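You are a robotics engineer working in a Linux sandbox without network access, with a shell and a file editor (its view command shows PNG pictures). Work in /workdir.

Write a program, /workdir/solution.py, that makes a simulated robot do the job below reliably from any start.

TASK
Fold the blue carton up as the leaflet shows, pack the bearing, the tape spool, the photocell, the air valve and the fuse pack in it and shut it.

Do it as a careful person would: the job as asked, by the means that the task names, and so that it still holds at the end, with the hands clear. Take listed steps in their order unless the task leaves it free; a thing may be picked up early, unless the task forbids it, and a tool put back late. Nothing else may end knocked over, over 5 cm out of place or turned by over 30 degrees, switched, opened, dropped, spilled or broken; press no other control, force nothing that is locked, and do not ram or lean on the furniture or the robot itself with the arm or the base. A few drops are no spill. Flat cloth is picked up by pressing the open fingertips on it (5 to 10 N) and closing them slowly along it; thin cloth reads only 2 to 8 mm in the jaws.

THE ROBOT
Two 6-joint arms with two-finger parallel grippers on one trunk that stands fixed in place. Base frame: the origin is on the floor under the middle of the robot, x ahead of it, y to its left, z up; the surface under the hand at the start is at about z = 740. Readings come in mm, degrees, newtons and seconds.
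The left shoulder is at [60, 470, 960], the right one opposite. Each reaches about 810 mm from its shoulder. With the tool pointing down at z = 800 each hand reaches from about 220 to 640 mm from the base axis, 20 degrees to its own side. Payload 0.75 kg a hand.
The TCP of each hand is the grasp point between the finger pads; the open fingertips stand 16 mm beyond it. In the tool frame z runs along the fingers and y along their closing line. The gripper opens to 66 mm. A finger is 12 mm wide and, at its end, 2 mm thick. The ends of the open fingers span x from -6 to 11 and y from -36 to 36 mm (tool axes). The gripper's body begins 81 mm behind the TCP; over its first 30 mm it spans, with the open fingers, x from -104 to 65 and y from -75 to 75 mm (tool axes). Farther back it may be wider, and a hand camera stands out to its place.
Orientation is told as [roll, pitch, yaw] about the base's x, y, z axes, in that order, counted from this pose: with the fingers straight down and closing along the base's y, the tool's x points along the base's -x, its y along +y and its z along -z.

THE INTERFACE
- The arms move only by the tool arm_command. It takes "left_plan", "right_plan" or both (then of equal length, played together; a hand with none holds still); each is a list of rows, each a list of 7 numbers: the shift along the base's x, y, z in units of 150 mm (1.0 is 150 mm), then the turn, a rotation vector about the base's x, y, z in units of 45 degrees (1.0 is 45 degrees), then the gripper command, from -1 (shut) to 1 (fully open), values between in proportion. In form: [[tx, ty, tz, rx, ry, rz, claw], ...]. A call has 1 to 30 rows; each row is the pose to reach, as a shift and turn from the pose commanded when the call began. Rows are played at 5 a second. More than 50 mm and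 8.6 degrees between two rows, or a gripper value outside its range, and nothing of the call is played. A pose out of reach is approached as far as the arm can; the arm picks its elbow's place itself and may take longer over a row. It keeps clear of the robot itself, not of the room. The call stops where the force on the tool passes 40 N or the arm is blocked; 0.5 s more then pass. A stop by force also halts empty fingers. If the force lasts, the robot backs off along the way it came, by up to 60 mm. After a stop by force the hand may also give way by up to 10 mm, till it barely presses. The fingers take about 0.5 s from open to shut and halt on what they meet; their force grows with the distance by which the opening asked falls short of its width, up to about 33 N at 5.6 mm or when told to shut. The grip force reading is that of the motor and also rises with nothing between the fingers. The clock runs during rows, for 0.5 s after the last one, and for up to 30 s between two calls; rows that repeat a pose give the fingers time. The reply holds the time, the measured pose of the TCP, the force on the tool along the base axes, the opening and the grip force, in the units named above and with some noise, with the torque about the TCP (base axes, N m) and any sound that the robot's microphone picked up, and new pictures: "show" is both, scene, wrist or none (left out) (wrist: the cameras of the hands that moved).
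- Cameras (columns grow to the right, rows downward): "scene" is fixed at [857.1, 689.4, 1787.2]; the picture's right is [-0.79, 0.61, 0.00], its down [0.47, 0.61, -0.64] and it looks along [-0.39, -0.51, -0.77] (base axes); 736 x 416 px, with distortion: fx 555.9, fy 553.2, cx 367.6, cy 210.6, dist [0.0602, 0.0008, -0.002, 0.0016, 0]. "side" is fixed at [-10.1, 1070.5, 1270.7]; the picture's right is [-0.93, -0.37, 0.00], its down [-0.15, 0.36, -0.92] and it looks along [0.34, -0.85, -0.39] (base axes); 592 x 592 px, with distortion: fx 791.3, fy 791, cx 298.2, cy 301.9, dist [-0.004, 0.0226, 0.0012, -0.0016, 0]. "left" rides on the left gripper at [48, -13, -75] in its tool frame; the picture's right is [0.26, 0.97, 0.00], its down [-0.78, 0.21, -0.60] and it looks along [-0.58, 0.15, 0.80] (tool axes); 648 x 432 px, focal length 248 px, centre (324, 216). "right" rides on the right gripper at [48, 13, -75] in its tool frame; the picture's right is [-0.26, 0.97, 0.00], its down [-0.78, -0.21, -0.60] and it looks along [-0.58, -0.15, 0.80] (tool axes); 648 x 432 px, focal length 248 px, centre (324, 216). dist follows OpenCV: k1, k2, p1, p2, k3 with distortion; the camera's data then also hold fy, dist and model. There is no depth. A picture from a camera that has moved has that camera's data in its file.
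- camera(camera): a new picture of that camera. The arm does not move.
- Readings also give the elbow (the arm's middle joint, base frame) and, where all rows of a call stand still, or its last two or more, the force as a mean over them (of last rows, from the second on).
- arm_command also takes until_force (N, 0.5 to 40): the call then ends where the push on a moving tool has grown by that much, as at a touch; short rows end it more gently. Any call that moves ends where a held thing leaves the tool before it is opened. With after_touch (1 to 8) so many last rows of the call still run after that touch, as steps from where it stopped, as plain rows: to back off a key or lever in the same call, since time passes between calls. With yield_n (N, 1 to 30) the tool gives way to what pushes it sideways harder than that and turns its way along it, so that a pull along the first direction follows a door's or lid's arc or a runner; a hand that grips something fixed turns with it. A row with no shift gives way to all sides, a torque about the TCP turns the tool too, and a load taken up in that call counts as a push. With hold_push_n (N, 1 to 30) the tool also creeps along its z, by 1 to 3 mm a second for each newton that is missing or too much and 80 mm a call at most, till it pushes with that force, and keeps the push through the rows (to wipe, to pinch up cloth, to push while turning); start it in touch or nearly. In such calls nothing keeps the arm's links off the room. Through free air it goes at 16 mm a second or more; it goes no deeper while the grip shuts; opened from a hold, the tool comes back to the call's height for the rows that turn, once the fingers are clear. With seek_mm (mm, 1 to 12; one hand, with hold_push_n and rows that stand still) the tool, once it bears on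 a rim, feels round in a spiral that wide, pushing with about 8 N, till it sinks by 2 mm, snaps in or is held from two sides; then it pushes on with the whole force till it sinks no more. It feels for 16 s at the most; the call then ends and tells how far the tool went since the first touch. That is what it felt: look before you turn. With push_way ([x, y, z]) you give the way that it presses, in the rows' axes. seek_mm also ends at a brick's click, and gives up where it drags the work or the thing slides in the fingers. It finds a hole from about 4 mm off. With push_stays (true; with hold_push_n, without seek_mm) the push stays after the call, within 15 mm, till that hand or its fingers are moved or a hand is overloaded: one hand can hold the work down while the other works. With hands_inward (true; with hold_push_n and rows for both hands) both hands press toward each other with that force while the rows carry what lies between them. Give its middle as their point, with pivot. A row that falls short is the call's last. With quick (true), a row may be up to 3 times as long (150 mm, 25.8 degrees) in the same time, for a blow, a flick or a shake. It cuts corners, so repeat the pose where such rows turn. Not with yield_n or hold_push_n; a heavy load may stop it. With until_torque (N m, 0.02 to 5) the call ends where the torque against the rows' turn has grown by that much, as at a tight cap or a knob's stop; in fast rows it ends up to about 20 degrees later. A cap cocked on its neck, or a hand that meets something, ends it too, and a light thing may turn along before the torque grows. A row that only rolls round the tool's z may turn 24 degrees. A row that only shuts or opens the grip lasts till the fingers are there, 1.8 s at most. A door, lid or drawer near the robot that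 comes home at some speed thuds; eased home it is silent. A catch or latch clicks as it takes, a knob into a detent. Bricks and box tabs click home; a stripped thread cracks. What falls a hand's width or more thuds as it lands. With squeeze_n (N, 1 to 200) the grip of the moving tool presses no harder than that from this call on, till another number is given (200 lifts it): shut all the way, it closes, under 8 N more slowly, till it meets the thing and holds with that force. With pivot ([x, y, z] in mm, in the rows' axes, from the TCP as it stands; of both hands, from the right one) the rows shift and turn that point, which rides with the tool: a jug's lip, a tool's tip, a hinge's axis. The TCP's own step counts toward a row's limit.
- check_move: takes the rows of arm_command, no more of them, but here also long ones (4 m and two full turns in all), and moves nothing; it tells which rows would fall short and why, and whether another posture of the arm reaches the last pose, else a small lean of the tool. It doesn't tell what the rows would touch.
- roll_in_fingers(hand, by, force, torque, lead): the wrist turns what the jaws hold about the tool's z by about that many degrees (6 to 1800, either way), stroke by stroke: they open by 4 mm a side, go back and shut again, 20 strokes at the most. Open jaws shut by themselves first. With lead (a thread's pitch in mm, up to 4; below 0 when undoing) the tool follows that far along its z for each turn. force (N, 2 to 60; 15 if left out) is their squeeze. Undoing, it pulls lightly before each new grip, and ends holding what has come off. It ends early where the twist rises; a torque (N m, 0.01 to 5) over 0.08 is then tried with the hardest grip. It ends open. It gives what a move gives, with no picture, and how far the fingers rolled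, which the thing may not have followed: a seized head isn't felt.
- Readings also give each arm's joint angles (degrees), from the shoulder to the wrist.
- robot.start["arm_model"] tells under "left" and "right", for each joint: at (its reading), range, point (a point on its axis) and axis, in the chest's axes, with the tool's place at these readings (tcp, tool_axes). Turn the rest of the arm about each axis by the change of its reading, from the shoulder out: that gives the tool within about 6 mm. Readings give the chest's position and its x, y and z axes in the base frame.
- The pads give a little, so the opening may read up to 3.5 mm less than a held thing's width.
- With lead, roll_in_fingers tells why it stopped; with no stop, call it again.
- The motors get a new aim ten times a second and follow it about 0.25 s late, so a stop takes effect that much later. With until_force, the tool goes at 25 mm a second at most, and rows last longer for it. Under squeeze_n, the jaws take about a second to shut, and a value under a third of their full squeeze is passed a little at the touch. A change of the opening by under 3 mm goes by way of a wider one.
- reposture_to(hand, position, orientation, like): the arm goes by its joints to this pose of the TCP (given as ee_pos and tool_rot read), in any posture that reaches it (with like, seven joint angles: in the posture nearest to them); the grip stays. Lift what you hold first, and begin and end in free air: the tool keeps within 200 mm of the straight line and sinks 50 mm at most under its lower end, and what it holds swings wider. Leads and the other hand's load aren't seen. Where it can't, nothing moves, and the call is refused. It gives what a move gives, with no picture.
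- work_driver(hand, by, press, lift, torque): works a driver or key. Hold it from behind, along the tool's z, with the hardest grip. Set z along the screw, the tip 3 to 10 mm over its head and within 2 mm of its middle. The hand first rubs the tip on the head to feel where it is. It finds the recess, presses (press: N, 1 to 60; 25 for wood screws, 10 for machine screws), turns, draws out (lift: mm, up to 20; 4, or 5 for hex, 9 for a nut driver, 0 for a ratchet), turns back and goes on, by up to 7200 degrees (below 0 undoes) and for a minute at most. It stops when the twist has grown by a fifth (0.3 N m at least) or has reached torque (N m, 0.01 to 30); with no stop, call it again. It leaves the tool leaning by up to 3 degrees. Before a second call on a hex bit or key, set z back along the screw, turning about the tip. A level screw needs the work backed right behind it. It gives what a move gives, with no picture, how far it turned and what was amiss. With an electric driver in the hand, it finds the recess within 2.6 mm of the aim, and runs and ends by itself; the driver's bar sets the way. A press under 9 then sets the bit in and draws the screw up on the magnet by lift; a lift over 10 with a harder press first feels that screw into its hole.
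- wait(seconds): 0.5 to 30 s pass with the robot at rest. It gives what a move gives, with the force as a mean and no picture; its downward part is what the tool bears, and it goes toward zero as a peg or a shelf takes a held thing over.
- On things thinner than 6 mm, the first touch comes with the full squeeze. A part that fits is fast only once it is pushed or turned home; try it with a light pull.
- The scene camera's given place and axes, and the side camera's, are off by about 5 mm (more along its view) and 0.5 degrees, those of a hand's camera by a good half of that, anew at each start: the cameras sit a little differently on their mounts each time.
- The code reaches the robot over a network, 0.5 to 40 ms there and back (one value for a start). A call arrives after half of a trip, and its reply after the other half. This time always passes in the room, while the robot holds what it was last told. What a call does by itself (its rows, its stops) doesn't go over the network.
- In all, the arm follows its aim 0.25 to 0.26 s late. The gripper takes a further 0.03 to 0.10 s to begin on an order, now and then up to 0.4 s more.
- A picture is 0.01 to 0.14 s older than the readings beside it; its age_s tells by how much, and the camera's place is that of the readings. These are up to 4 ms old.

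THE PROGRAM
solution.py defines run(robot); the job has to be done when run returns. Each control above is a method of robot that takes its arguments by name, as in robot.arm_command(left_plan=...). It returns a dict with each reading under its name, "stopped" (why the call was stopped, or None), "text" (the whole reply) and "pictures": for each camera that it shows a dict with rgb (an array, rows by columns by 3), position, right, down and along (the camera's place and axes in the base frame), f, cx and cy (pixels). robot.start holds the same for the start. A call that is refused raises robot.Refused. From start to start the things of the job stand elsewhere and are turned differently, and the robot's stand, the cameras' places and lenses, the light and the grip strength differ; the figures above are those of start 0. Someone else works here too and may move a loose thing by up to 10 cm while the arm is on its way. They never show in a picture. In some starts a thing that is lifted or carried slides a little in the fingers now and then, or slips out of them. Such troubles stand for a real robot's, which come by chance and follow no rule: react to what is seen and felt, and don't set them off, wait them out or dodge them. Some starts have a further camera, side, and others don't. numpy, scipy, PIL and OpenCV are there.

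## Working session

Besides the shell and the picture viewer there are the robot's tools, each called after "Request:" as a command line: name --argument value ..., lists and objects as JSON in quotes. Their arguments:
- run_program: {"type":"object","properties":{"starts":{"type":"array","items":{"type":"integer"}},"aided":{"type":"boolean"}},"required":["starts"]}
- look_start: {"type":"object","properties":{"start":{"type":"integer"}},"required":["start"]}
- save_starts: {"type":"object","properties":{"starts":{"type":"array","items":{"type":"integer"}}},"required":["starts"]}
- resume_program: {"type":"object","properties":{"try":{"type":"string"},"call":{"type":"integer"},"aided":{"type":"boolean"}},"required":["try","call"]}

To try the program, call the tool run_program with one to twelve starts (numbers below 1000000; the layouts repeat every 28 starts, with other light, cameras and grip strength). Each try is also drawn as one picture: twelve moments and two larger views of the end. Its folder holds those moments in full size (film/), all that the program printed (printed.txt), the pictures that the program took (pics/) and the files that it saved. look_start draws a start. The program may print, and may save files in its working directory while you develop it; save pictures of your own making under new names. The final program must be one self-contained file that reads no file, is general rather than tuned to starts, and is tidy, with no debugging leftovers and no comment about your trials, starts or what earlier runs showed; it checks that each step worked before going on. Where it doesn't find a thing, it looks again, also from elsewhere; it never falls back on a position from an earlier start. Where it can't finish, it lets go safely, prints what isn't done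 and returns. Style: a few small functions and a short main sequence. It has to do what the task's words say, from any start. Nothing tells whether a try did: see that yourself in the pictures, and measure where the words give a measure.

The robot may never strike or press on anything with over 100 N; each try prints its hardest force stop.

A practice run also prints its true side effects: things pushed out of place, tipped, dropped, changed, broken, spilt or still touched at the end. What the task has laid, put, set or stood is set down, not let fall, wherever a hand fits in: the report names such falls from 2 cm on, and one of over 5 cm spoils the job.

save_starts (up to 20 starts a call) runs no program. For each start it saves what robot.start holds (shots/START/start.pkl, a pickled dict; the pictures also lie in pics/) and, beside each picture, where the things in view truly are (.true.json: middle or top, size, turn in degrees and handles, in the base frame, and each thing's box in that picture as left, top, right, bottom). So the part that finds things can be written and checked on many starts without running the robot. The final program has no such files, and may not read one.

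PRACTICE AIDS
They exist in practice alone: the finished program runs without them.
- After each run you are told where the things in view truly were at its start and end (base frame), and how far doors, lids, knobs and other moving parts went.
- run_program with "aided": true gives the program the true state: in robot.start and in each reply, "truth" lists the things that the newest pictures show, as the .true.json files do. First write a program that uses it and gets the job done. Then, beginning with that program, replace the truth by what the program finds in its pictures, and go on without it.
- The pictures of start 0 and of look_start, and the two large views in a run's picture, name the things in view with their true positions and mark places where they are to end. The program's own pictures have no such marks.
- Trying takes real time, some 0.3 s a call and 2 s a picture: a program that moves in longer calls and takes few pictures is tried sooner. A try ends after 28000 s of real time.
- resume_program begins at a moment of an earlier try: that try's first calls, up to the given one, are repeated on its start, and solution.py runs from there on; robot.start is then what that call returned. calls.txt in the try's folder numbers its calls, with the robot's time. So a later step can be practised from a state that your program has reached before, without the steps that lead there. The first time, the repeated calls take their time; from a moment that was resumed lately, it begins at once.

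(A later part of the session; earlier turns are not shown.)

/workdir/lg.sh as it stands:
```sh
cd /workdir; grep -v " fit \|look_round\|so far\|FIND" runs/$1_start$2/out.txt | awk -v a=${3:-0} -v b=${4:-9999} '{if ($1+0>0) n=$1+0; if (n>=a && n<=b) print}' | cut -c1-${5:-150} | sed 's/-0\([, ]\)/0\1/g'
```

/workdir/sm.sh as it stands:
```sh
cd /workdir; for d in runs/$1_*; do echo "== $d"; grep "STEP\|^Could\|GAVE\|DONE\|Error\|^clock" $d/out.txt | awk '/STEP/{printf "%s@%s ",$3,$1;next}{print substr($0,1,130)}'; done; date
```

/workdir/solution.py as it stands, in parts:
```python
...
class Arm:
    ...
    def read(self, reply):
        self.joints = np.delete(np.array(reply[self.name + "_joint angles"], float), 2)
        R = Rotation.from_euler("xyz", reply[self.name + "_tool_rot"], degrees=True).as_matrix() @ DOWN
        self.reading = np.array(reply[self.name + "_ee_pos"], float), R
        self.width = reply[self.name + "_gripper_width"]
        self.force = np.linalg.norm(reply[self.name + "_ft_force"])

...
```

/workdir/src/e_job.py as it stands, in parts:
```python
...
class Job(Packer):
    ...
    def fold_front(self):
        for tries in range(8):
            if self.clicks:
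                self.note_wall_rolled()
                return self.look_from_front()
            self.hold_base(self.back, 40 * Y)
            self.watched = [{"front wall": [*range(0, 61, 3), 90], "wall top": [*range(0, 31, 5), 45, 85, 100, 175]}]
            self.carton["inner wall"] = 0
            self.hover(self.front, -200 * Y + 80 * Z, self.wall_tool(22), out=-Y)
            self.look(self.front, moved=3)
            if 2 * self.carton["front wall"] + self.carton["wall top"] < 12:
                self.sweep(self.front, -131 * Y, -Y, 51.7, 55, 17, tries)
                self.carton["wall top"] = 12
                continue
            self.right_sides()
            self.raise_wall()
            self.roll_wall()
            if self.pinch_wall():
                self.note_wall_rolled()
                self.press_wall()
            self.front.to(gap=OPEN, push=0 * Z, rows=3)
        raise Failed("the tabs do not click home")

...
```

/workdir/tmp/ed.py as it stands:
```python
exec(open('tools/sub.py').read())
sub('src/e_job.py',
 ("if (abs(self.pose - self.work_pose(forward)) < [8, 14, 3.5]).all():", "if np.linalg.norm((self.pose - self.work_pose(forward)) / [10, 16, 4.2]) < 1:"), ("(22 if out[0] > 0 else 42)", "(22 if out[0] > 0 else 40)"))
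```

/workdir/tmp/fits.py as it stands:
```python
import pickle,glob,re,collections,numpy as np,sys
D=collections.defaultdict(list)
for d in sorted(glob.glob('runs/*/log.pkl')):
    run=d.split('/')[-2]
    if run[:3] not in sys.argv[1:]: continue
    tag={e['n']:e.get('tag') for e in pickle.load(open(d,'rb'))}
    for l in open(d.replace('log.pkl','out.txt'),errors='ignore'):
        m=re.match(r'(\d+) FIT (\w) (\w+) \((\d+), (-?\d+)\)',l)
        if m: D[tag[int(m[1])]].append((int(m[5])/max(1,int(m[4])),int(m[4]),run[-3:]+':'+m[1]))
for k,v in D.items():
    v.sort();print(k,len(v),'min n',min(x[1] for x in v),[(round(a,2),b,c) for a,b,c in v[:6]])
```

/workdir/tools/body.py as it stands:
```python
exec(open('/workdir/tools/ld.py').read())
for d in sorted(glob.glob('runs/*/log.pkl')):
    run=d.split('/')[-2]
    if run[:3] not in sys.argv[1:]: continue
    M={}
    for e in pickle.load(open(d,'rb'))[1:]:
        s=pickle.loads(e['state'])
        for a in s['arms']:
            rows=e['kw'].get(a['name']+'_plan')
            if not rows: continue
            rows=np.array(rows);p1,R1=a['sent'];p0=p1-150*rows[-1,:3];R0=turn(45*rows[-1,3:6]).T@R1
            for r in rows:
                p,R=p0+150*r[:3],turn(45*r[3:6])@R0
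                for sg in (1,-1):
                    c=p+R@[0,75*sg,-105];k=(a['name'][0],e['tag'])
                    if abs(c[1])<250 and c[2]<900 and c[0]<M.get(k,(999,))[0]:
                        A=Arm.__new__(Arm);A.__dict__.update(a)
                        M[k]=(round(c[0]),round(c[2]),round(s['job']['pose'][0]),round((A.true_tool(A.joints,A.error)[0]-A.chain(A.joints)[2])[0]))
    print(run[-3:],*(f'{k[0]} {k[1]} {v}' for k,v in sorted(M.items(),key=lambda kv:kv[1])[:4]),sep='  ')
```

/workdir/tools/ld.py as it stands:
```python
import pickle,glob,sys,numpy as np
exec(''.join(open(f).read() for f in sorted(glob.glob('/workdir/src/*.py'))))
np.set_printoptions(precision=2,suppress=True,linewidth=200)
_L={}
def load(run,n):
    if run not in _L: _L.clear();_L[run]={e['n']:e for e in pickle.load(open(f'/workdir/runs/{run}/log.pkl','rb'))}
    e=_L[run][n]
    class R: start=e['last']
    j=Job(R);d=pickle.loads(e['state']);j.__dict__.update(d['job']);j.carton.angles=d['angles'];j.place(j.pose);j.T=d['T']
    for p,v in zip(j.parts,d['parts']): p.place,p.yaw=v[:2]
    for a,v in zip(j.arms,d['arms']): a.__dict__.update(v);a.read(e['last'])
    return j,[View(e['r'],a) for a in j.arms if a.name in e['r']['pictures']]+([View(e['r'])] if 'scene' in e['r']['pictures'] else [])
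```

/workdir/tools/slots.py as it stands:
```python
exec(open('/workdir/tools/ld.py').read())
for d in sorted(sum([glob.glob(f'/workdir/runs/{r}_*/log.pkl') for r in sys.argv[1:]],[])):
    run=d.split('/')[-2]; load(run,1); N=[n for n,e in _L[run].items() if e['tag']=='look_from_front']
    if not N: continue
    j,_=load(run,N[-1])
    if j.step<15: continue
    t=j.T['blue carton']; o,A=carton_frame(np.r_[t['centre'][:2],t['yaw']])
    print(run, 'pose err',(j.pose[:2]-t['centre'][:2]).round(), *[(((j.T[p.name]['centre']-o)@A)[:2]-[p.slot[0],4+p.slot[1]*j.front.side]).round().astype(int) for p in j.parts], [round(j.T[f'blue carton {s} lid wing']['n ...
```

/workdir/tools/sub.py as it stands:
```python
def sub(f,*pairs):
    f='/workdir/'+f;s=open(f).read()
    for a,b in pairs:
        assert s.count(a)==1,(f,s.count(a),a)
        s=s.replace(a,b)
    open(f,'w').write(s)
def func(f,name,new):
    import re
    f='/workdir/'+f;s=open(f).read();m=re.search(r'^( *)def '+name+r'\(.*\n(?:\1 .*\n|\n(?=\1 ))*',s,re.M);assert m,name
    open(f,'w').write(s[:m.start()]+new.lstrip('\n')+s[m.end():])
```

Request:
run_program --starts '[219,196,185,247,188,194]' --aided true

```text
start 219: the program ran to its end; ended at 851 s after 279 calls; force stops 0; side effects: none; picture: runs/109_start219/film.png
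truly, at the start (base frame, mm): blue carton middle [477.0, -56.0, 741.0], turned -175.0 degrees; bearing middle [450.0, 419.0, 749.0], turned 63.0 degrees; blue carton inside top [478.0, -57.0, 743.0], turned -175.0 degrees; tape spool middle [703.0, 198.0, 749.0], turned -156.0 degrees; photocell middle [653.0, 113.0, 749.0], turned 179.0 degrees; air valve middle [540.0, -524.0, 750.0], turned 96.0 degrees; fuse pack middle [384.0, -483.0, 749.0], turned 37.0 degrees; blue carton inner wall middle [463.0, 104.0, 741.0], turned to 0.0 degrees (shut 90.0, open 0.0); blue carton wall top middle [465.0, 77.0, 741.0], turned to -0.0 degrees (shut 90.0, open 0.0); blue carton right front ear middle [348.0, 40.0, 741.0], turned to -0.0 degrees (shut 90.0, open 0.0); blue carton front wall middle [468.0, 50.0, 741.0], turned to -0.0 degrees (shut 90.0, open 0.0); blue carton right back ear middle [367.0, -171.0, 741.0], turned to 0.0 degrees (shut 90.0, open 0.0); blue carton right side middle [357.0, -67.0, 741.0], turned to 0.0 degrees (shut 90.0, open 0.0); blue carton left front ear middle [588.0, 62.0, 741.0], turned to -0.0 degrees (shut 90.0, open 0.0); blue carton right lid wing middle [386.0, -274.0, 741.0], turned to 0.0 degrees (shut 90.0, open 0.0); blue carton back wall middle [487.0, -161.0, 741.0], turned to -0.0 degrees (shut 90.0, open 0.0)
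truly, at the end (base frame, mm): blue carton middle [407.0, 82.0, 741.0], turned -178.0 degrees; bearing middle [411.0, 106.0, 752.0], turned -103.0 degrees; blue carton inside top [407.0, 80.0, 743.0], turned -178.0 degrees; tape spool middle [462.0, 103.0, 752.0], turned 159.0 degrees; photocell middle [352.0, 111.0, 752.0], turned -87.0 degrees; air valve middle [451.0, 45.0, 753.0], turned -178.0 degrees; fuse pack middle [367.0, 44.0, 752.0], turned -178.0 degrees; blue carton wall top middle [404.0, 160.0, 789.0], turned to 93.7 degrees (shut 90.0, open 0.0); blue carton front wall middle [404.0, 163.0, 766.0], turned to 89.4 degrees (shut 90.0, open 0.0); blue carton inner wall middle [404.0, 156.0, 765.0], turned to 85.4 degrees (shut 90.0, open 0.0); blue carton lid flap middle [404.0, 152.0, 764.0], turned to 84.9 degrees (shut 90.0, open 0.0); blue carton right front ear middle [336.0, 157.0, 766.0], turned to 89.6 degrees (shut 90.0, open 0.0); blue carton left front ear middle [471.0, 163.0, 766.0], turned to 89.6 degrees (shut 90.0, open 0.0); blue carton lid middle [407.0, 75.0, 786.0], turned to 94.7 degrees (shut 90.0, open 0.0); blue carton right side middle [310.0, 78.0, 766.0], turned to 89.7 degrees (shut 90.0, open 0.0); blue carton right lid wing middle [315.0, 73.0, 768.0], turned to 89.6 degrees (shut 90.0, open 0.0)
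truly, parts that move: blue carton inner wall turns from 90 (shut) to 0 (open) degrees: 0 at the start, 0 to 110.6 on the way, 85.4 at the end; blue carton wall top turns from 90 (shut) to 0 (open) degrees: -0 at the start, -0.1 to 95 on the way, 93.7 at the end; blue carton right front ear turns from 90 (shut) to 0 (open) degrees: -0 at the start, -78.5 to 170.2 on the way, 89.6 at the end; blue carton front wall turns from 90 (shut) to 0 (open) degrees: -0 at the start, -0.1 to 90.5 on the way, 89.4 at the end; blue carton right back ear turns from 90 (shut) to 0 (open) degrees: 0 at the start, -77.2 to 172 on the way, 90.1 at the end; blue carton right side turns from 90 (shut) to 0 (open) degrees: 0 at the start, 0 to 160.9 on the way, 89.7 at the end; blue carton left front ear turns from 90 (shut) to 0 (open) degrees: -0 at the start, -61.8 to 165.6 on the way, 89.6 at the end; blue carton right lid wing turns from 90 (shut) to 0 (open) degrees: 0 at the start, 0 to 172 on the way, 89.6 at the end

start 196: the program ran to its end; ended at 773 s after 261 calls; force stops 1, the hardest at 40 N; side effects: none; picture: runs/109_start196/film.png
truly, at the start (base frame, mm): blue carton middle [452.0, 34.0, 741.0], turned 154.0 degrees; bearing middle [345.0, 330.0, 749.0], turned 102.0 degrees; blue carton inside top [451.0, 32.0, 743.0], turned 154.0 degrees; tape spool middle [496.0, 270.0, 749.0], turned -50.0 degrees; photocell middle [323.0, 240.0, 749.0], turned 54.0 degrees; air valve middle [385.0, -416.0, 750.0], turned -106.0 degrees; fuse pack middle [590.0, -228.0, 749.0], turned 32.0 degrees; blue carton right front ear middle [392.0, 183.0, 741.0], turned to -0.0 degrees (shut 90.0, open 0.0); blue carton back wall middle [405.0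, -61.0, 741.0], turned to -0.0 degrees (shut 90.0, open 0.0); blue carton lid middle [360.0, -151.0, 741.0], turned to 0.0 degrees (shut 90.0, open 0.0); blue carton right back ear middle [297.0, -7.0, 741.0], turned to 0.0 degrees (shut 90.0, open 0.0); blue carton right lid wing middle [260.0, -105.0, 741.0], turned to 0.0 degrees (shut 90.0, open 0.0); blue carton right side middle [344.0, 87.0, 741.0], turned to 0.0 degrees (shut 90.0, open 0.0); blue carton front wall middle [499.0, 128.0, 741.0], turned to -0.0 degrees (shut 90.0, open 0.0); blue carton wall top middle [511.0, 153.0, 741.0], turned to -0.0 degrees (shut 90.0, open 0.0); blue carton inner wall middle [523.0, 177.0, 741.0], turned to 0.0 degrees (shut 90.0, open 0.0)
truly, at the end (base frame, mm): blue carton middle [396.0, 81.0, 741.0], turned -178.0 degrees; bearing middle [398.0, 105.0, 752.0], turned -50.0 degrees; blue carton inside top [396.0, 80.0, 743.0], turned -178.0 degrees; tape spool middle [451.0, 102.0, 752.0], turned -37.0 degrees; photocell middle [341.0, 114.0, 752.0], turned 93.0 degrees; air valve middle [438.0, 44.0, 753.0], turned 4.0 degrees; fuse pack middle [353.0, 45.0, 752.0], turned -178.0 degrees; blue carton wall top middle [393.0, 160.0, 789.0], turned to 93.9 degrees (shut 90.0, open 0.0); blue carton front wall middle [393.0, 163.0, 766.0], turned to 89.4 degrees (shut 90.0, open 0.0); blue carton inner wall middle [393.0, 156.0, 765.0], turned to 85.3 degrees (shut 90.0, open 0.0); blue carton lid flap middle [394.0, 151.0, 763.0], turned to 84.8 degrees (shut 90.0, open 0.0); blue carton right front ear middle [326.0, 157.0, 766.0], turned to 89.6 degrees (shut 90.0, open 0.0); blue carton left front ear middle [461.0, 162.0, 766.0], turned to 89.6 degrees (shut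 90.0, open 0.0); blue carton lid middle [396.0, 74.0, 786.0], turned to 94.9 degrees (shut 90.0, open 0.0); blue carton right side middle [299.0, 78.0, 766.0], turned to 89.7 degrees (shut 90.0, open 0.0); blue carton right lid wing middle [304.0, 74.0, 768.0], turned to 89.7 degrees (shut 90.0, open 0.0)
truly, parts that move: blue carton right front ear turns from 90 (shut) to 0 (open) degrees: -0 at the start, -78.9 to 170.1 on the way, 89.6 at the end; blue carton back wall turns from 90 (shut) to 0 (open) degrees: -0 at the start, -2.4 to 90.6 on the way, 87.6 at the end; blue carton lid turns from 90 (shut) to 0 (open) degrees: 0 at the start, -0.5 to 94.9 on the way, 94.9 at the end; blue carton right back ear turns from 90 (shut) to 0 (open) degrees: 0 at the start, -77.2 to 172 on the way, 90.2 at the end; blue carton right lid wing turns from 90 (shut) to 0 (open) degrees: 0 at the start, 0 to 172 on the way, 89.7 at the end; blue carton right side turns from 90 (shut) to 0 (open) degrees: 0 at the start, 0 to 161.4 on the way, 89.7 at the end; blue carton front wall turns from 90 (shut) to 0 (open) degrees: -0 at the start, -0 to 90.4 on the way, 89.4 at the end; blue carton wall top turns from 90 (shut) to 0 (open) degrees: -0 at the start, -0.1 to 94.9 on the way, 93.9 at the end

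start 185: the program ran to its end; ended at 792 s after 265 calls; force stops 0; side effects: none; picture: runs/109_start185/film.png
truly, at the start (base frame, mm): blue carton middle [472.0, 41.0, 741.0], turned 164.0 degrees; bearing middle [404.0, 409.0, 749.0], turned 64.0 degrees; blue carton inside top [472.0, 39.0, 743.0], turned 164.0 degrees; tape spool middle [335.0, 320.0, 749.0], turned 146.0 degrees; photocell middle [497.0, 414.0, 749.0], turned -34.0 degrees; air valve middle [460.0, -413.0, 750.0], turned -169.0 degrees; fuse pack middle [601.0, -289.0, 749.0], turned 38.0 degrees; blue carton right back ear middle [327.0, -27.0, 741.0], turned to 0.0 degrees (shut 90.0, open 0.0); blue carton right lid wing middle [308.0, -129.0, 741.0], turned to 0.0 degrees (shut 90.0, open 0.0); blue carton back wall middle [443.0, -61.0, 741.0], turned to -0.0 degrees (shut 90.0, open 0.0); blue carton lid middle [415.0, -157.0, 741.0], turned to 0.0 degrees (shut 90.0, open 0.0); blue carton right side middle [356.0, 75.0, 741.0], turned to 0.0 degrees (shut 90.0, open 0.0); blue carton right front ear middle [387.0, 178.0, 741.0], turned to -0.0 degrees (shut 90.0, open 0.0); blue carton lid flap middle [388.0, -249.0, 741.0], turned to 0.0 degrees (shut 90.0, open 0.0); blue carton left back ear middle [558.0, -94.0, 741.0], turned to 0.0 degrees (shut 90.0, open 0.0); blue carton left lid wing middle [520.0, -191.0, 741.0], turned to 0.0 degrees (shut 90.0, open 0.0)
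truly, at the end (base frame, mm): blue carton middle [411.0, 76.0, 741.0], turned -177.0 degrees; bearing middle [414.0, 99.0, 752.0], turned -102.0 degrees; blue carton inside top [412.0, 75.0, 743.0], turned -177.0 degrees; tape spool middle [465.0, 97.0, 752.0], turned -25.0 degrees; photocell middle [357.0, 108.0, 752.0], turned 92.0 degrees; fuse pack middle [371.0, 40.0, 752.0], turned -178.0 degrees; blue carton wall top middle [408.0, 155.0, 789.0], turned to 93.9 degrees (shut 90.0, open 0.0); blue carton front wall middle [408.0, 158.0, 766.0], turned to 89.4 degrees (shut 90.0, open 0.0); blue carton inner wall middle [408.0, 151.0, 765.0], turned to 85.2 degrees (shut 90.0, open 0.0); blue carton lid flap middle [408.0, 146.0, 764.0], turned to 85.0 degrees (shut 90.0, open 0.0); blue carton right front ear middle [340.0, 151.0, 766.0], turned to 89.6 degrees (shut 90.0, open 0.0); blue carton left front ear middle [475.0, 158.0, 766.0], turned to 89.6 degrees (shut 90.0, open 0.0); blue carton lid middle [412.0, 69.0, 787.0], turned to 94.7 degrees (shut 90.0, open 0.0); blue carton right side middle [315.0, 72.0, 766.0], turned to 89.7 degrees (shut 90.0, open 0.0); blue carton right lid wing middle [319.0, 67.0, 768.0], turned to 89.2 degrees (shut 90.0, open 0.0); blue carton left side middle [508.0, 81.0, 766.0], turned to 89.7 degrees (shut 90.0, open 0.0)
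truly, parts that move: blue carton right back ear turns from 90 (shut) to 0 (open) degrees: 0 at the start, -76.5 to 172 on the way, 90.1 at the end; blue carton right lid wing turns from 90 (shut) to 0 (open) degrees: 0 at the start, 0 to 172 on the way, 89.2 at the end; blue carton back wall turns from 90 (shut) to 0 (open) degrees: -0 at the start, -2.4 to 90.6 on the way, 88.4 at the end; blue carton lid turns from 90 (shut) to 0 (open) degrees: 0 at the start, -0.5 to 94.7 on the way, 94.7 at the end; blue carton right side turns from 90 (shut) to 0 (open) degrees: 0 at the start, 0 to 161.1 on the way, 89.7 at the end; blue carton right front ear turns from 90 (shut) to 0 (open) degrees: -0 at the start, -78.9 to 169.7 on the way, 89.6 at the end; blue carton lid flap turns from 90 (shut) to 0 (open) degrees: 0 at the start, 0 to 134.5 on the way, 85 at the end; blue carton left back ear turns from 90 (shut) to 0 (open) degrees: 0 at the start, -55.6 to 172 on the way, 89.4 at the end

start 247: the program ran to its end; ended at 887 s after 292 calls; force stops 0; side effects: none; picture: runs/109_start247/film.png
truly, at the start (base frame, mm): blue carton middle [477.0, -56.0, 741.0], turned -175.0 degrees; bearing middle [450.0, 419.0, 749.0], turned 63.0 degrees; blue carton inside top [478.0, -57.0, 743.0], turned -175.0 degrees; tape spool middle [703.0, 198.0, 749.0], turned -156.0 degrees; photocell middle [653.0, 113.0, 749.0], turned 179.0 degrees; air valve middle [540.0, -524.0, 750.0], turned 96.0 degrees; fuse pack middle [384.0, -483.0, 749.0], turned 37.0 degrees; blue carton right back ear middle [367.0, -171.0, 741.0], turned to 0.0 degrees (shut 90.0, open 0.0); blue carton right side middle [357.0, -67.0, 741.0], turned to 0.0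 degrees (shut 90.0, open 0.0); blue carton right lid wing middle [386.0, -274.0, 741.0], turned to 0.0 degrees (shut 90.0, open 0.0); blue carton back wall middle [487.0, -161.0, 741.0], turned to -0.0 degrees (shut 90.0, open 0.0); blue carton right front ear middle [348.0, 40.0, 741.0], turned to -0.0 degrees (shut 90.0, open 0.0); blue carton lid middle [496.0, -261.0, 741.0], turned to 0.0 degrees (shut 90.0, open 0.0); blue carton front wall middle [468.0, 50.0, 741.0], turned to -0.0 degrees (shut 90.0, open 0.0); blue carton lid flap middle [505.0, -357.0, 741.0], turned to 0.0 degrees (shut 90.0, open 0.0); blue carton wall top middle [465.0, 77.0, 741.0], turned to -0.0 degrees (shut 90.0, open 0.0)
truly, at the end (base frame, mm): blue carton middle [411.0, 83.0, 741.0], turned -177.0 degrees; bearing middle [412.0, 107.0, 752.0], turned -102.0 degrees; blue carton inside top [411.0, 81.0, 743.0], turned -177.0 degrees; tape spool middle [468.0, 104.0, 752.0], turned 160.0 degrees; photocell middle [354.0, 100.0, 752.0], turned -87.0 degrees; air valve middle [455.0, 45.0, 753.0], turned -179.0 degrees; fuse pack middle [371.0, 44.0, 752.0], turned -177.0 degrees; blue carton wall top middle [406.0, 161.0, 789.0], turned to 94.2 degrees (shut 90.0, open 0.0); blue carton front wall middle [406.0, 164.0, 766.0], turned to 89.4 degrees (shut 90.0, open 0.0); blue carton inner wall middle [407.0, 157.0, 765.0], turned to 84.9 degrees (shut 90.0, open 0.0); blue carton lid flap middle [407.0, 153.0, 763.0], turned to 84.7 degrees (shut 90.0, open 0.0); blue carton right front ear middle [339.0, 157.0, 766.0], turned to 89.6 degrees (shut 90.0, open 0.0); blue carton left front ear middle [474.0, 165.0, 766.0], turned to 89.6 degrees (shut 90.0, open 0.0); blue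 carton lid middle [411.0, 76.0, 786.0], turned to 94.9 degrees (shut 90.0, open 0.0); blue carton right side middle [314.0, 77.0, 766.0], turned to 89.7 degrees (shut 90.0, open 0.0); blue carton right lid wing middle [319.0, 73.0, 768.0], turned to 89.3 degrees (shut 90.0, open 0.0)
truly, parts that move: blue carton right back ear turns from 90 (shut) to 0 (open) degrees: 0 at the start, -74.4 to 172 on the way, 90.1 at the end; blue carton right side turns from 90 (shut) to 0 (open) degrees: 0 at the start, -0.1 to 160.8 on the way, 89.7 at the end; blue carton right lid wing turns from 90 (shut) to 0 (open) degrees: 0 at the start, 0 to 172 on the way, 89.3 at the end; blue carton back wall turns from 90 (shut) to 0 (open) degrees: -0 at the start, -2.2 to 90.6 on the way, 87.5 at the end; blue carton right front ear turns from 90 (shut) to 0 (open) degrees: -0 at the start, -78 to 169.7 on the way, 89.6 at the end; blue carton lid turns from 90 (shut) to 0 (open) degrees: 0 at the start, -0.5 to 95 on the way, 94.9 at the end; blue carton front wall turns from 90 (shut) to 0 (open) degrees: -0 at the start, -0.1 to 89.6 on the way, 89.4 at the end; blue carton lid flap turns from 90 (shut) to 0 (open) degrees: 0 at the start, -0.1 to 133.2 on the way, 84.7 at the end

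start 188: the program ran to its end; ended at 712 s after 242 calls; force stops 0; side effects: none; picture: runs/109_start188/film.png
truly, at the start (base frame, mm): blue carton middle [381.0, -75.0, 741.0], turned 8.0 degrees; bearing middle [306.0, 414.0, 749.0], turned -148.0 degrees; blue carton inside top [381.0, -74.0, 743.0], turned 8.0 degrees; tape spool middle [399.0, 374.0, 749.0], turned -29.0 degrees; photocell middle [542.0, 328.0, 749.0], turned -20.0 degrees; air valve middle [288.0, -320.0, 750.0], turned 106.0 degrees; fuse pack middle [400.0, -410.0, 749.0], turned -151.0 degrees; blue carton lid flap middle [338.0, 224.0, 741.0], turned to 0.0 degrees (shut 90.0, open 0.0); blue carton lid middle [352.0, 129.0, 741.0], turned to 0.0 degrees (shut 90.0, open 0.0); blue carton right lid wing middle [461.0, 148.0, 741.0], turned to 0.0 degrees (shut 90.0, open 0.0); blue carton left lid wing middle [242.0, 116.0, 741.0], turned to 0.0 degrees (shut 90.0, open 0.0); blue carton back wall middle [366.0, 29.0, 741.0], turned to -0.0 degrees (shut 90.0, open 0.0); blue carton left side middle [262.0, -92.0, 741.0], turned to 0.0 degrees (shut 90.0, open 0.0); blue carton left back ear middle [247.0, 12.0, 741.0], turned to 0.0 degrees (shut 90.0, open 0.0); blue carton right back ear middle [485.0, 46.0, 741.0], turned to 0.0 degrees (shut 90.0, open 0.0); blue carton left front ear middle [277.0, -199.0, 741.0], turned to -0.0 degrees (shut 90.0, open 0.0)
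truly, at the end (base frame, mm): blue carton middle [404.0, -84.0, 741.0], turned 0.0 degrees; bearing middle [407.0, -57.0, 752.0], turned 42.0 degrees; blue carton inside top [404.0, -83.0, 743.0], turned 0.0 degrees; tape spool middle [461.0, -60.0, 752.0], turned 139.0 degrees; photocell middle [353.0, -42.0, 752.0], turned 90.0 degrees; air valve middle [440.0, -117.0, 753.0], turned -179.0 degrees; fuse pack middle [364.0, -114.0, 752.0], turned -1.0 degrees; blue carton wall top middle [404.0, -163.0, 789.0], turned to 93.1 degrees (shut 90.0, open 0.0); blue carton front wall middle [404.0, -166.0, 766.0], turned to 89.4 degrees (shut 90.0, open 0.0); blue carton inner wall middle [404.0, -159.0, 766.0], turned to 86.0 degrees (shut 90.0, open 0.0); blue carton lid flap middle [404.0, -155.0, 763.0], turned to 84.7 degrees (shut 90.0, open 0.0); blue carton left front ear middle [336.0, -163.0, 766.0], turned to 89.6 degrees (shut 90.0, open 0.0); blue carton right front ear middle [471.0, -163.0, 766.0], turned to 89.6 degrees (shut 90.0, open 0.0); blue carton lid middle [404.0, -77.0, 786.0], turned to 94.9 degrees (shut 90.0, open 0.0); blue carton left side middle [307.0, -84.0, 766.0], turned to 89.6 degrees (shut 90.0, open 0.0); blue carton left lid wing middle [312.0, -79.0, 768.0], turned to 89.4 degrees (shut 90.0, open 0.0)
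truly, parts that move: blue carton lid flap turns from 90 (shut) to 0 (open) degrees: 0 at the start, -0.1 to 131.5 on the way, 84.7 at the end; blue carton lid turns from 90 (shut) to 0 (open) degrees: 0 at the start, -0.4 to 94.9 on the way, 94.9 at the end; blue carton right lid wing turns from 90 (shut) to 0 (open) degrees: 0 at the start, 0 to 172 on the way, 90.3 at the end; blue carton left lid wing turns from 90 (shut) to 0 (open) degrees: 0 at the start, 0 to 172 on the way, 89.4 at the end; blue carton back wall turns from 90 (shut) to 0 (open) degrees: -0 at the start, -2.4 to 90.6 on the way, 87.7 at the end; blue carton left side turns from 90 (shut) to 0 (open) degrees: 0 at the start, 0 to 161 on the way, 89.6 at the end; blue carton left back ear turns from 90 (shut) to 0 (open) degrees: 0 at the start, -76.4 to 172 on the way, 89.4 at the end; blue carton right back ear turns from 90 (shut) to 0 (open) degrees: 0 at the start, -52.9 to 170.9 on the way, 89.4 at the end

start 194: the program ran to its end; ended at 868 s after 281 calls; force stops 1, the hardest at 40 N; side effects: none; picture: runs/109_start194/film.png
truly, at the start (base frame, mm): blue carton middle [495.0, -214.0, 741.0], turned 22.0 degrees; bearing middle [328.0, 162.0, 749.0], turned -136.0 degrees; blue carton inside top [494.0, -212.0, 743.0], turned 22.0 degrees; tape spool middle [601.0, 71.0, 749.0], turned -102.0 degrees; photocell middle [551.0, 229.0, 749.0], turned 78.0 degrees; air valve middle [312.0, -373.0, 750.0], turned 26.0 degrees; fuse pack middle [380.0, -460.0, 749.0], turned 135.0 degrees; blue carton left front ear middle [422.0, -358.0, 741.0], turned to -0.0 degrees (shut 90.0, open 0.0); blue carton left side middle [382.0, -258.0, 741.0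], turned to 0.0 degrees (shut 90.0, open 0.0); blue carton front wall middle [534.0, -312.0, 741.0], turned to -0.0 degrees (shut 90.0, open 0.0); blue carton left back ear middle [344.0, -161.0, 741.0], turned to 0.0 degrees (shut 90.0, open 0.0); blue carton wall top middle [544.0, -338.0, 741.0], turned to -0.0 degrees (shut 90.0, open 0.0); blue carton inner wall middle [554.0, -363.0, 741.0], turned to 0.0 degrees (shut 90.0, open 0.0); blue carton back wall middle [456.0, -116.0, 741.0], turned to -0.0 degrees (shut 90.0, open 0.0); blue carton left lid wing middle [315.0, -60.0, 741.0], turned to 0.0 degrees (shut 90.0, open 0.0); blue carton lid flap middle [383.0, 67.0, 741.0], turned to 0.0 degrees (shut 90.0, open 0.0)
truly, at the end (base frame, mm): blue carton middle [405.0, -88.0, 741.0], turned 0.0 degrees; bearing middle [408.0, -57.0, 752.0], turned 62.0 degrees; blue carton inside top [405.0, -86.0, 743.0], turned 0.0 degrees; tape spool middle [459.0, -60.0, 752.0], turned 33.0 degrees; photocell middle [351.0, -48.0, 752.0], turned 90.0 degrees; air valve middle [447.0, -122.0, 753.0], turned -178.0 degrees; fuse pack middle [366.0, -118.0, 752.0], turned 1.0 degrees; blue carton wall top middle [405.0, -166.0, 789.0], turned to 94.4 degrees (shut 90.0, open 0.0); blue carton front wall middle [405.0, -169.0, 766.0], turned to 89.4 degrees (shut 90.0, open 0.0); blue carton inner wall middle [405.0, -162.0, 765.0], turned to 84.7 degrees (shut 90.0, open 0.0); blue carton lid flap middle [405.0, -158.0, 763.0], turned to 84.7 degrees (shut 90.0, open 0.0); blue carton left front ear middle [338.0, -166.0, 766.0], turned to 89.6 degrees (shut 90.0, open 0.0); blue carton right front ear middle [472.0, -166.0, 766.0], turned to 89.6 degrees (shut 90.0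, open 0.0); blue carton lid middle [405.0, -81.0, 786.0], turned to 94.9 degrees (shut 90.0, open 0.0); blue carton left side middle [308.0, -88.0, 766.0], turned to 89.7 degrees (shut 90.0, open 0.0); blue carton left lid wing middle [312.0, -83.0, 768.0], turned to 88.8 degrees (shut 90.0, open 0.0)
truly, parts that move: blue carton left front ear turns from 90 (shut) to 0 (open) degrees: -0 at the start, -78.6 to 169.4 on the way, 89.6 at the end; blue carton left side turns from 90 (shut) to 0 (open) degrees: 0 at the start, 0 to 161 on the way, 89.7 at the end; blue carton front wall turns from 90 (shut) to 0 (open) degrees: -0 at the start, -0.1 to 90.5 on the way, 89.4 at the end; blue carton left back ear turns from 90 (shut) to 0 (open) degrees: 0 at the start, -78.6 to 172 on the way, 90.1 at the end; blue carton wall top turns from 90 (shut) to 0 (open) degrees: -0 at the start, -0 to 95 on the way, 94.4 at the end; blue carton inner wall turns from 90 (shut) to 0 (open) degrees: 0 at the start, 0 to 100.8 on the way, 84.7 at the end; blue carton back wall turns from 90 (shut) to 0 (open) degrees: -0 at the start, -2.3 to 90.6 on the way, 87.8 at the end; blue carton left lid wing turns from 90 (shut) to 0 (open) degrees: 0 at the start, 0 to 172 on the way, 88.8 at the end
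```

```bash
cd /workdir && sh sm.sh 109; python3 tools/slots.py 109; python3 tmp/fits.py 109 | cut -c1-120; python3 tools/body.py 109
```

```text
== runs/109_start185
0@0 1@17 2@21 3@63 4@72 5@85 6@103 Could not fold the lid's wings: the table's rim keeps the fingertip off the card
7@162 8@182 9@187 10@199 11@211 12@223 13@236 14@251 DONE
clock 792.0
== runs/109_start188
0@0 1@22 2@26 3@68 4@78 5@88 6@110 7@139 8@159 9@164 10@177 11@190 12@204 13@216 14@228 DONE
clock 711.8
== runs/109_start194
0@0 1@28 2@37 3@79 4@88 5@98 Could not fold the front wall over them: stopped in row 5 (left hand): the force on the tool passed its limit at 40 N (the reading
6@134 7@163 8@183 9@188 10@201 11@214 Could not pack the photocell: the photocell is not to be seen
12@242 13@254 14@267 DONE
clock 867.6
== runs/109_start196
0@0 1@28 2@32 3@74 4@84 5@94 Could not fold the front wall over them: stopped in row 5 (right hand): the force on the tool passed its limit at 40 N (the readin
6@130 7@159 8@179 9@184 10@196 11@208 12@220 13@234 14@247 DONE
clock 773.1
== runs/109_start219
0@0 1@22 Could not bring the blank within reach: the carton is not as it was expected
2@42 3@84 4@97 5@107 6@125 Could not fold the lid's wings: the table's rim keeps the fingertip off the card
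7@179 8@199 9@204 10@216 11@228 12@240 13@252 14@265 DONE
clock 851.0
== runs/109_start247
0@0 1@23 Could not bring the blank within reach: the carton is not as it was expected
2@43 3@85 4@98 5@108 6@128 Could not fold the lid's wings: the table's rim keeps the fingertip off the card
7@192 8@212 9@217 10@229 11@241 12@253 13@265 14@278 DONE
clock 887.3
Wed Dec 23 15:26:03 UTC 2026
slide 18 min n 37 [(-0.32, 37, '219:26'), (0.03, 40, '247:27'), (0.74, 74, '219:42'), (0.82, 208, '219:23'), (0.83, 76, 
fold 97 min n 93 [(0.94, 185, '247:212'), (0.95, 191, '194:183'), (0.95, 189, '196:169'), (0.95, 189, '196:179'), (0.96,
fold_ear 48 min n 162 [(0.9, 192, '188:82'), (0.91, 185, '196:94'), (0.91, 202, '194:98'), (0.92, 215, '219:104'), (0.92
pull 12 min n 237 [(0.95, 298, '194:137'), (0.98, 280, '196:133'), (0.98, 280, '247:141'), (0.98, 269, '219:128'), (0.98
fold_front 15 min n 104 [(0.92, 112, '219:108'), (0.94, 107, '219:112'), (0.95, 110, '196:117'), (0.95, 111, '196:95'), 
look_from_front 79 min n 157 [(0.81, 231, '194:190'), (0.81, 253, '185:251'), (0.81, 237, '188:166'), (0.82, 233, '185:2
press_wall 6 min n 123 [(0.82, 125, '219:120'), (0.84, 125, '185:98'), (0.84, 125, '188:105'), (0.86, 127, '247:121'), (
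raise_back 12 min n 238 [(0.95, 432, '194:184'), (0.96, 435, '185:183'), (0.96, 430, '247:213'), (0.96, 244, '194:188'),
carry_in 30 min n 204 [(0.78, 260, '194:209'), (0.79, 279, '188:185'), (0.84, 257, '196:215'), (0.85, 315, '247:260'), (
shut_lid 6 min n 413 [(0.88, 433, '219:279'), (0.89, 433, '247:292'), (0.91, 455, '196:261'), (0.91, 440, '194:281'), (0
185  r fold (196, 886, 411, 8)  r touch (197, 842, 411, 7)  r press_wall (208, 889, 415, 4)  r let_go (210, 838, 410, 11)
188  l fold (186, 876, 400, 1)  l touch (190, 883, 400, 2)  l engage (202, 843, 401, 1)  l press_wall (203, 887, 412, 7)
194  l fold (192, 884, 405, 2)  l touch (194, 847, 405, 1)  l engage (207, 850, 406, 2)  l press_wall (209, 892, 414, 1)
196  r fold (196, 897, 399, -3)  r touch (197, 852, 399, -2)  l fold_ear (208, 884, 405, 2)  r fold_ear (209, 868, 406, -1)
219  r fold (192, 873, 401, -1)  l fold_ear (193, 853, 403, 8)  r touch (196, 846, 401, -1)  l right_sides (202, 887, 405, 14)
247  l fold_ear (193, 853, 401, 7)  r fold (196, 873, 401, -3)  r touch (198, 845, 403, -3)  r let_go (198, 899, 406, -3)
```

```bash
cd /workdir && sh lg.sh 109 194 99 105 150; sh lg.sh 109 196 95 101 150; echo; for d in runs/09[67]_* runs/10[3459]_*; do grep -a "FIT.* fw .* wt " $d/out.txt | sed 's/.* fw//' | tr '\n' ';'; echo; done; sh lg.sh 109 219 23 27 190; grep -a "FIND photocell" runs/109_start194/out.txt
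```

```text
99 fold_front r 0,-200,80 e 0,0,0 F 6,-4,1 w66/0
99 FIT r ok (115, 111) pose 410,-5,0 err 1,2,0 wob 0,0,0 fw -0/0 wt -2/-0
100 touch r 1,-190,2 e 1,-1,1 F 5,-5,20 w29/0 l -1,37,5 e 0,-1,0 F 3,2,22 w0/16
101 engage r 2,-182,2 e 2,0,0 F 8,-21,9 w32/8 l 0,37,5 e 0,-1,1 F 4,15,22 w0/16
102 sweep r 3,-165,42 e 2,-4,-2 F 2,-13,2 w31/3 l -1,37,5 e 0,-1,1 F 4,8,20 w0/16 iw=27 wt=25
103 fold_front r 0,-200,79 e 0,0,-1 F 6,-3,0 w66/0 l 0,37,5 e 0,-1,0 F 5,4,20 w0/16 iw=9 wt=7
103 FIT r ok (115, 112) pose 411,-5,0 err 2,2,0 wob 0,0,0 fw -1/0 wt 13/7
104 touch r -1,-190,2 e -1,-1,1 F 3,-4,15 w29/0 l 0,36,5 e -1,-1,0 F 2,2,24 w0/16
105 engage r 4,-174,3 e 4,8,1 F -2,2,-1 w29/0 l 0,35,5 e 0,-2,1 F 1,1,0 w0/0
105    !! stopped in row 5 (left hand): the force on the tool passed its limit at 40 N (the readings are from after the stop); the commanded pose is n
Could not fold the front wall over them: stopped in row 5 (left hand): the force on the tool passed its limit at 40 N (the readings are from after the
95 fold_front l 1,-200,81 e 1,0,1 F 5,-3,0 w66/0
95 FIT l ok (111, 106) pose 406,8,179 err 4,-2,0 wob 0,0,0 fw -0/0 wt -2/-0
96 touch r 1,40,4 e 0,-2,-1 F 0,2,21 w0/24 l -1,-189,2 e -1,0,1 F 2,-1,15 w28/0
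97 engage r 1,40,4 e 0,-2,0 F 2,14,24 w0/24 l 2,-182,2 e 2,1,1 F 4,-16,3 w31/6
98 sweep r 1,39,4 e 0,-2,-1 F 4,9,21 w0/23 l 2,-166,39 e 1,-6,-5 F 2,-13,1 w31/4 iw=24 wt=24
99 fold_front r 1,39,4 e 0,-2,-1 F 0,2,17 w0/24 l 2,-201,77 e 2,-1,-3 F 3,-3,0 w66/0 iw=8 wt=7
99 FIT l ok (106, 103) pose 407,8,179 err 5,-2,0 wob 0,0,0 fw -0/1 wt 12/7
100 touch r 1,39,3 e 0,-2,-1 F 2,2,25 w0/24 l 0,-190,2 e 0,-1,1 F 5,-2,13 w29/0
101 engage r 2,38,4 e 1,-3,0 F 0,0,1 w0/0 l 8,-173,2 e 8,10,1 F -2,1,-1 w29/0
101    !! stopped in row 5 (right hand): the force on the tool passed its limit at 40 N (the readings are from after the stop); the commanded pose is 
Could not fold the front wall over them: stopped in row 5 (right hand): the force on the tool passed its limit at 40 N (the readings are from after th

 0/0 wt -2/-0; -1/0 wt 16/8;
 -0/0 wt -2/-0; 2/1 wt 6/10; 9/9 wt 13/12;
 -1/0 wt -2/-0; -0/1 wt 12/11;
 -0/0 wt -2/-0; -0/0 wt -2/-0; -2/1 wt 16/11;
 -0/0 wt -2/-0; -1/0 wt -2/-0; -1/0 wt 15/5;
 -0/0 wt -2/-0; -1/-0 wt 14/8; 8/11 wt 21/10;
 -0/-0 wt -2/-0; -0/0 wt -2/-0; -1/1 wt 15/7;
 -0/0 wt -2/-0; -1/1 wt 16/11;
 -0/0 wt -2/-0; 0/0 wt -2/0; -1/1 wt 20/11;
 -0/0 wt -2/-0; 0/1 wt 11/9; 11/12 wt 17/12;
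 -0/0 wt -2/-0; -1/0 wt -2/-0; -1/0 wt 12/5; 8/13 wt 23/8;

 -0/0 wt -2/-0; -0/0 wt 14/7; 59/90 wt -0/79; 56/90 wt 107/79;
 -0/0 wt -2/-0; -1/0 wt 19/4; 43/47 wt 50/17;
 -0/0 wt -2/-0; -1/0 wt 12/6; 11/13 wt 20/9;
 -1/0 wt -2/-0; -2/0 wt 18/4; 44/47 wt 48/27;
 0/0 wt -2/-0; -0/0 wt 12/7; 10/12 wt 18/10;
 -0/0 wt -2/-0; -1/0 wt 13/5; 12/15 wt 20/7;
 -0/0 wt -2/-0; -1/0 wt 15/5;
 -0/0 wt -2/-0; -1/1 wt 16/5;
 -0/0 wt -2/-0; 0/0 wt 11/9;
 -0/0 wt -2/-0; -1/1 wt 16/9;
 -0/0 wt -2/-0; -0/1 wt 10/5; 11/13 wt 17/7;
 -0/0 wt -2/-0; -1/0 wt 12/5; 10/13 wt 19/7;
 -0/0 wt -2/-0; -1/0 wt 20/4;
 0/0 wt -2/-0; 0/1 wt 14/8;
 -1/0 wt -2/-0; -1/-0 wt 15/6;
 0/0 wt -2/-0; -0/0 wt 13/4;
 -1/0 wt -2/-0; -2/0 wt 17/4;
 -0/0 wt -2/-0; 0/1 wt 11/7; -0/0 wt 15/10;
 -0/0 wt -2/-0; -1/0 wt 16/7;
 -0/0 wt -2/-0; -1/0 wt 14/7; 10/13 wt 22/9;
 -0/0 wt -2/-0; -1/0 wt 13/7; -2/1 wt 21/9;
 -0/0 wt -2/-0; -0/1 wt 12/7; -0/1 wt 17/9;
 -0/0 wt -2/-0; -1/0 wt 14/6;
 -0/0 wt -2/-0; -1/-0 wt 15/4;
23 slide r -116,142,81 e 0,-1,1 F 16,6,0 w66/0 l 100,-143,82 e 0,1,2 F 5,-10,0 w66/0
23 FIT l ok (208, 170) pose 477,-59,185 err 0,-3,0 wob 0,0,-0
24 touch r -134,153,0 e -1,1,-1 F 12,4,10 w10/0 l 116,-154,3 e 1,-1,2 F 3,-7,18 w10/0
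25 slide r -112,136,4 e 4,-7,3 F -10,-7,0 w10/0 l 100,-144,4 e 0,0,1 F -5,7,-2 w10/0
26 slide r -117,143,84 e -1,0,3 F 0,1,-4 w66/0 l 98,-141,85 e -2,3,2 F 1,-1,-3 w66/0 [427, -31, 741, -173, 0]
26 FIT l BAD (37, -12) pose 399,10,180 err -28,41,-7 wob 0,0,-0
Could not bring the blank within reach: the carton is not as it was expected
27 let_go l 85,-122,153 e 0,1,1 F 1,-2,-4 w66/0
10 FIND photocell True 0.80 549,224 err -2,-5 yaw 2 z [740.0, 759.0] 0
17 FIND photocell True 0.89 550,224 err -1,-5 yaw 0 z [740.0, 759.0] 0
22 FIND photocell True 0.89 404,447 err 1,-4 yaw 1 z [740.0, 759.0] 0
117 FIND photocell True 0.88 402,447 err -1,-4 yaw 1 z [740.0, 759.0] 0
217 FIND photocell False 0.40
229 FIND photocell True 0.92 317,497 err 0,-5 yaw 0 z [740.0, 759.0] 0
232 FIND photocell True 0.87 317,496 err 0,-6 yaw 0 z [740.0, 759.0] 0
```

```bash
cd /workdir && sh lg.sh 109 188 92 108 150; ls runs/109_start188/pics | grep -a "^09[0-9]\|^10[0-4]" | grep png | tr '\n' ' '
```

```text
92 sweep r 2,-165,41 e 1,-4,-3 F 3,-13,2 w30/4 l 0,41,3 e -1,-2,-1 F -3,5,19 w0/26 iw=25 wt=26
93 fold_front r 1,-201,78 e 1,-1,-2 F 5,-3,0 w66/0 l 0,41,4 e -1,-2,-1 F -1,-1,20 w0/26 iw=8 wt=7
93 FIT r ok (116, 113) pose 409,-10,0 err 0,4,0 wob 0,0,0 fw -1/0 wt 14/7
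94 touch r -1,-189,2 e -1,0,1 F 1,-1,13 w28/0 l 0,40,4 e -1,-2,-1 F -2,-2,23 w0/26
95 engage r 17,-152,7 e 17,30,5 F 4,-5,1 w29/1 l 0,40,3 e -1,-2,-1 F -1,11,24 w0/26
96 sweep r 28,-132,36 e 22,17,-9 F 1,-1,-7 w29/1 l 1,39,4 e -1,-3,0 F -1,6,23 w0/26 [408, -15, 741, -1, 0] iw=14 wt=14 fw=33
97 fold_front r 0,-200,80 e 0,0,0 F 6,-4,1 w66/0 l 1,39,4 e -1,-3,0 F 4,4,20 w0/26 iw=10 wt=9 fw=13
97 FIT r ok (119, 115) pose 408,-11,0 err 0,4,1 wob 0,0,0 fw 10/13 wt 22/9
98 right_sides r -95,-27,34 e 2,3,-2 F -13,8,-6 w66/0 l 1,40,4 e -1,-3,0 F 2,1,19 w0/26
99 right_sides r 99,-32,35 e 2,-2,-1 F 9,-7,5 w66/0 l 1,40,4 e -1,-3,0 F -1,-1,16 w0/26
100 look_from_front r 0,-120,89 e 0,0,-1 F 7,-6,1 w66/0 l 1,40,4 e -1,-3,0 F 2,2,20 w0/25 [408, -16, 741, -1, 0] ls=92 rs=89
100 FIT r ok (191, 174) pose 407,-12,-1 err -1,4,0 wob 0,0,-1 ns 93/92 fs 89/89
101 pinch_wall r -41,-127,76 e  F 1,-1,-6 w66/0 l -1,40,3 e  F -1,1,17 w0/26
102 pinch_wall r -44,-140,64 e  F 5,-3,2 w40/0 l -1,40,3 e  F -1,0,18 w0/26
103 pinch_wall r -46,-77,13 e  F -7,10,1 w9/32 l -2,42,3 e -2,-2,0 F 2,0,19 w0/26
104 pinch_wall r -46,-77,12 e -1,1,4 F -8,11,-2 w8/31 l -2,42,3 e -2,-2,0 F 1,0,19 w0/25 [410, -14, 741, 0, 0] rfe=90 iw=102 fw=90 wt=78
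105 press_wall l 67,-71,92 e -1,0,-1 F 3,10,2 w0/25 [414, -19, 742, -1, 0] lfe=90
105 FIT l ok (125, 105) pose 412,-15,0 err -2,4,1 wob 0,0,0
106 hold l 68,-72,92 e 0,-1,-1 F 3,13,0 w0/25
107 hold l 67,-72,53 e -1,-1,1 F -1,-6,22 w0/26
108 press_wall r -41,-78,13 e -2,-2,4 F -3,3,-2 w10/5 l 67,-71,51 e -1,0,-1 F 0,2,26 w0/25
108    !! heard: click, click
094_left.png 097_left.png 098_left.png 102_left.png 
```

```bash
cd /workdir && python3 - <<'EOF'
exec(open('tools/sub.py').read())
sub('src/e_job.py',('self.carton["wall top"] < 12:','self.carton["wall top"] < 6:'))
EOF
grep -a -B1 "left the tool" runs/09[0-9]*/out.txt runs/10*/out.txt | grep -av "left the tool\|^--" | awk '{print $2}' | sort | uniq -c; grep -ah "Could not" runs/09[67]*/out.txt runs/10[3459]*/out.txt | cut -c1-95 | sed 's/row [0-9]*//' | sort | uniq -c | sort -rn
cat src/*.py | grep -v '# dev' > solution.py; python3 -m pyflakes solution.py; awk 'length>125' solution.py; wc solution.py; grep -n "#" solution.py; cat tools/mock.py | head -70
```

```text
      1 latch_wall
      3 pinch_wall
      4 Could not fold the lid's wings: stopped in  (right hand): the force on the tool passed its
      3 Could not fold the sides up: stopped in  (right hand): the force on the tool passed its l
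      3 Could not fold the sides up: stopped in  (left hand): the force on the tool passed its lim
      3 Could not fold the lid's wings: the table's rim keeps the fingertip off the card
      3 Could not clear room for the blank: the air valve is not to be seen
      2 Could not pack the air valve: the air valve is not to be seen
      2 Could not fold the front wall over them: stopped in  (right hand): the force on the tool 
      2 Could not fold the front wall over them: stopped in  (left hand): the force on the tool pa
      2 Could not bring the blank within reach: the carton is not as it was expected
      1 Could not shut the lid: stopped in  (right hand): the force on the tool passed its limit a
      1 Could not pack the photocell: the photocell is not to be seen
      1 Could not pack the photocell: the photocell is not in the fingers
      1 Could not pack the photocell: the photocell is not in the carton
      1 Could not pack the fuse pack: the fuse pack is not in the fingers
      1 Could not fold the sides up: the far side does not stay up
      1 Could not fold the sides up: stopped in  (right hand): the force on the tool passed its li
      1 Could not fold the sides up: stopped in  (right hand): the arm was blocked (hand on someth
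      1 Could not fold the sides up: out of reach
      1 Could not fold the sides up: beyond a joint's range
      1 Could not fold the lid's wings: the carton is not as it was expected
      1 Could not fold the front wall over them: the carton is not as it was expected
      1 Could not fold the front wall over them: stopped in  (right hand): the force on the tool p
      1 Could not fold the back wall up: the carton is not as it was expected
      1 Could not clear room for the blank: the photocell is not in the fingers
    rough = [best_of(score, grid(range(270, 560, 16), range(-290, 300, 16), range(yaw - 84, yaw + 85, 8))) for yaw in (0, 180)]
        places = grid(*(m + step * np.arange(-h // step - n, h // step + n) for m, h in zip(middle, half)), middle[2:])[:, :, 0]
        views, extra, shift = [], self.carton.top()[2] / 2, np.array([[0, 0, 0], [20, 50, 0], [-10, 20, 20]])[self.surveys % 3]
                arm.fingers, arm.error[13:16] = brightest < 0.55 * np.percentile(brightest, 80), camera_shift(views[i], brightest)
 1356  8482 66632 solution.py
import sys,os,pickle,traceback;sys.path[:0]=['/workdir/tools','/workdir/dev']
from kin import *
import geo,runpy
from scipy.optimize import nnls
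def dist(A,B):
    D=(A[:,None]-B[None]).reshape(-1,3);w=nnls(np.vstack([D.T,np.full(len(D),1e4)]),[0,0,0,1e4])[0];return np.linalg.norm(w@D)
def check(q,g,n,seen):
    H={h:[P@fk(h,q[h])[1].T+fk(h,q[h])[0] for P in hand_parts(h,g[h])] for h in HANDS};m=[]
    for h in HANDS:
        for i,P in enumerate(H[h]):
            if P[:,0].min()<185 and (d:=dist(P,box((0,172),(-600,600),(790,833))))<10: m.append((f'{h} platform',d,i))
            if i>1 and P[:,2].min()<715: m.append((f'{h} table',0,i))
    for i,A in enumerate(H['left']):
        for j,B in enumerate(H['right']):
            if (A.min(0)<B.max(0)+12).all() and (B.min(0)<A.max(0)+12).all() and (d:=dist(A,B))<12: m.append(('hands',d,(i,j)))
    for k,d,i in m: seen[n,k]=min(seen.get((n,k),(99,)),(round(float(d)),i))
SEEN={}
def tag(): return '.'.join(f.name for f in traceback.extract_stack() if 'solution' in f.filename and f.name not in('run','main','go','attempt','play','call','arm_command','view','look','peek'))+(str([f.lineno for f in traceback.extract_stack() if f.name=='shut_lid'] or ''))
class Mock:
    class Refused(Exception): pass
    def __init__(s,n):
        s.start=pickle.load(open(f'/workdir/shots/{n}/start.pkl','rb'));s.start['truth']=list(geo.truth(n).values())
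        s.q={h:joints(s.start,h) for h in HANDS};s.g={h:66 for h in HANDS};s.t=0;s.n=0
    def rep(s):
        s.n+=1;r=dict(s.start,pictures={},text='clock'+' click'*('press_wall.hold' in tag()),clock=round(s.t,1))
        for h in HANDS:
            p,R=fk(h,s.q[h]);r[h+'_ee_pos']=list(p);r[h+'_tool_rot']=list(R2rpy(R));r[h+'_joint angles']=list(np.insert(s.q[h],2,0));r[h+'_gripper_width']=s.g[h] or 30*any(f.name in('pack','set_aside') for f in traceback.extract_stack()) or 8*('pinch' in tag())
        return r
    def arm_command(s,**k):
        n=len(k.get('left_plan') or k['right_plan']);tr={h:[(s.q[h],s.g[h])]*n for h in HANDS}
        for h in HANDS:
            if h+'_plan' in k:
                p,R=fk(h,s.q[h]);pp,RR=p,R;n=len(k[h+'_plan'])
                for i,w in enumerate(np.array(k[h+'_plan'])):
                    p1,R1=p+w[:3]*150,vr(w[3:6]*45)@R
                    assert np.linalg.norm(p1-pp)<=50 and np.linalg.norm(rv(R1@RR.T))<=8.6
                    q=ik(h,p1,R1,s.q[h]);pp,RR=p1,R1
                    if abs(q-s.q[h]).max()>22 or q[2]<22: SEEN[tag(),h+' jump/q3']=(round(abs(q-s.q[h]).max()),round(q[2]))
                    m=np.minimum(q-[-175,-104,2,-175,-105,-175],[175,70,178,175,126,175]-q)*[1,3,1,1,1,1]
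                    if m.min()<20: SEEN[tag(),h+' limit']=min(SEEN.get((tag(),h+' limit'),(99,)),(round(m.min()),list(map(int,q))))
                    s.q[h]=q;s.g[h]=(w[6]+1)*33;tr[h][i]=(q,s.g[h])
        seen=SEEN
        for i in range(n): check({h:tr[h][i][0] for h in HANDS},{h:tr[h][i][1] for h in HANDS},tag(),seen)
        s.t+=n*.2+.5;return s.rep()
    def reposture_to(s,hand,position,orientation,like):
        s.q[hand]=ik(hand,np.array(position),rpy2R(orientation));return s.rep()
    def wait(s,seconds): return s.rep()
    def camera(s,camera): s.n+=1;return s.start
os.makedirs(D:='/workdir/tmp/mock'+sys.argv[1],exist_ok=True);os.chdir(D);open('out.txt','w');m=Mock(int(sys.argv[1]));runpy.run_path('/workdir/solution.py')['run'](m);print('ok',m.n,'calls',round(m.t),'s');[print(' ',*k,v) for k,v in SEEN.items()]
python3.13: No module named pyflakes
```

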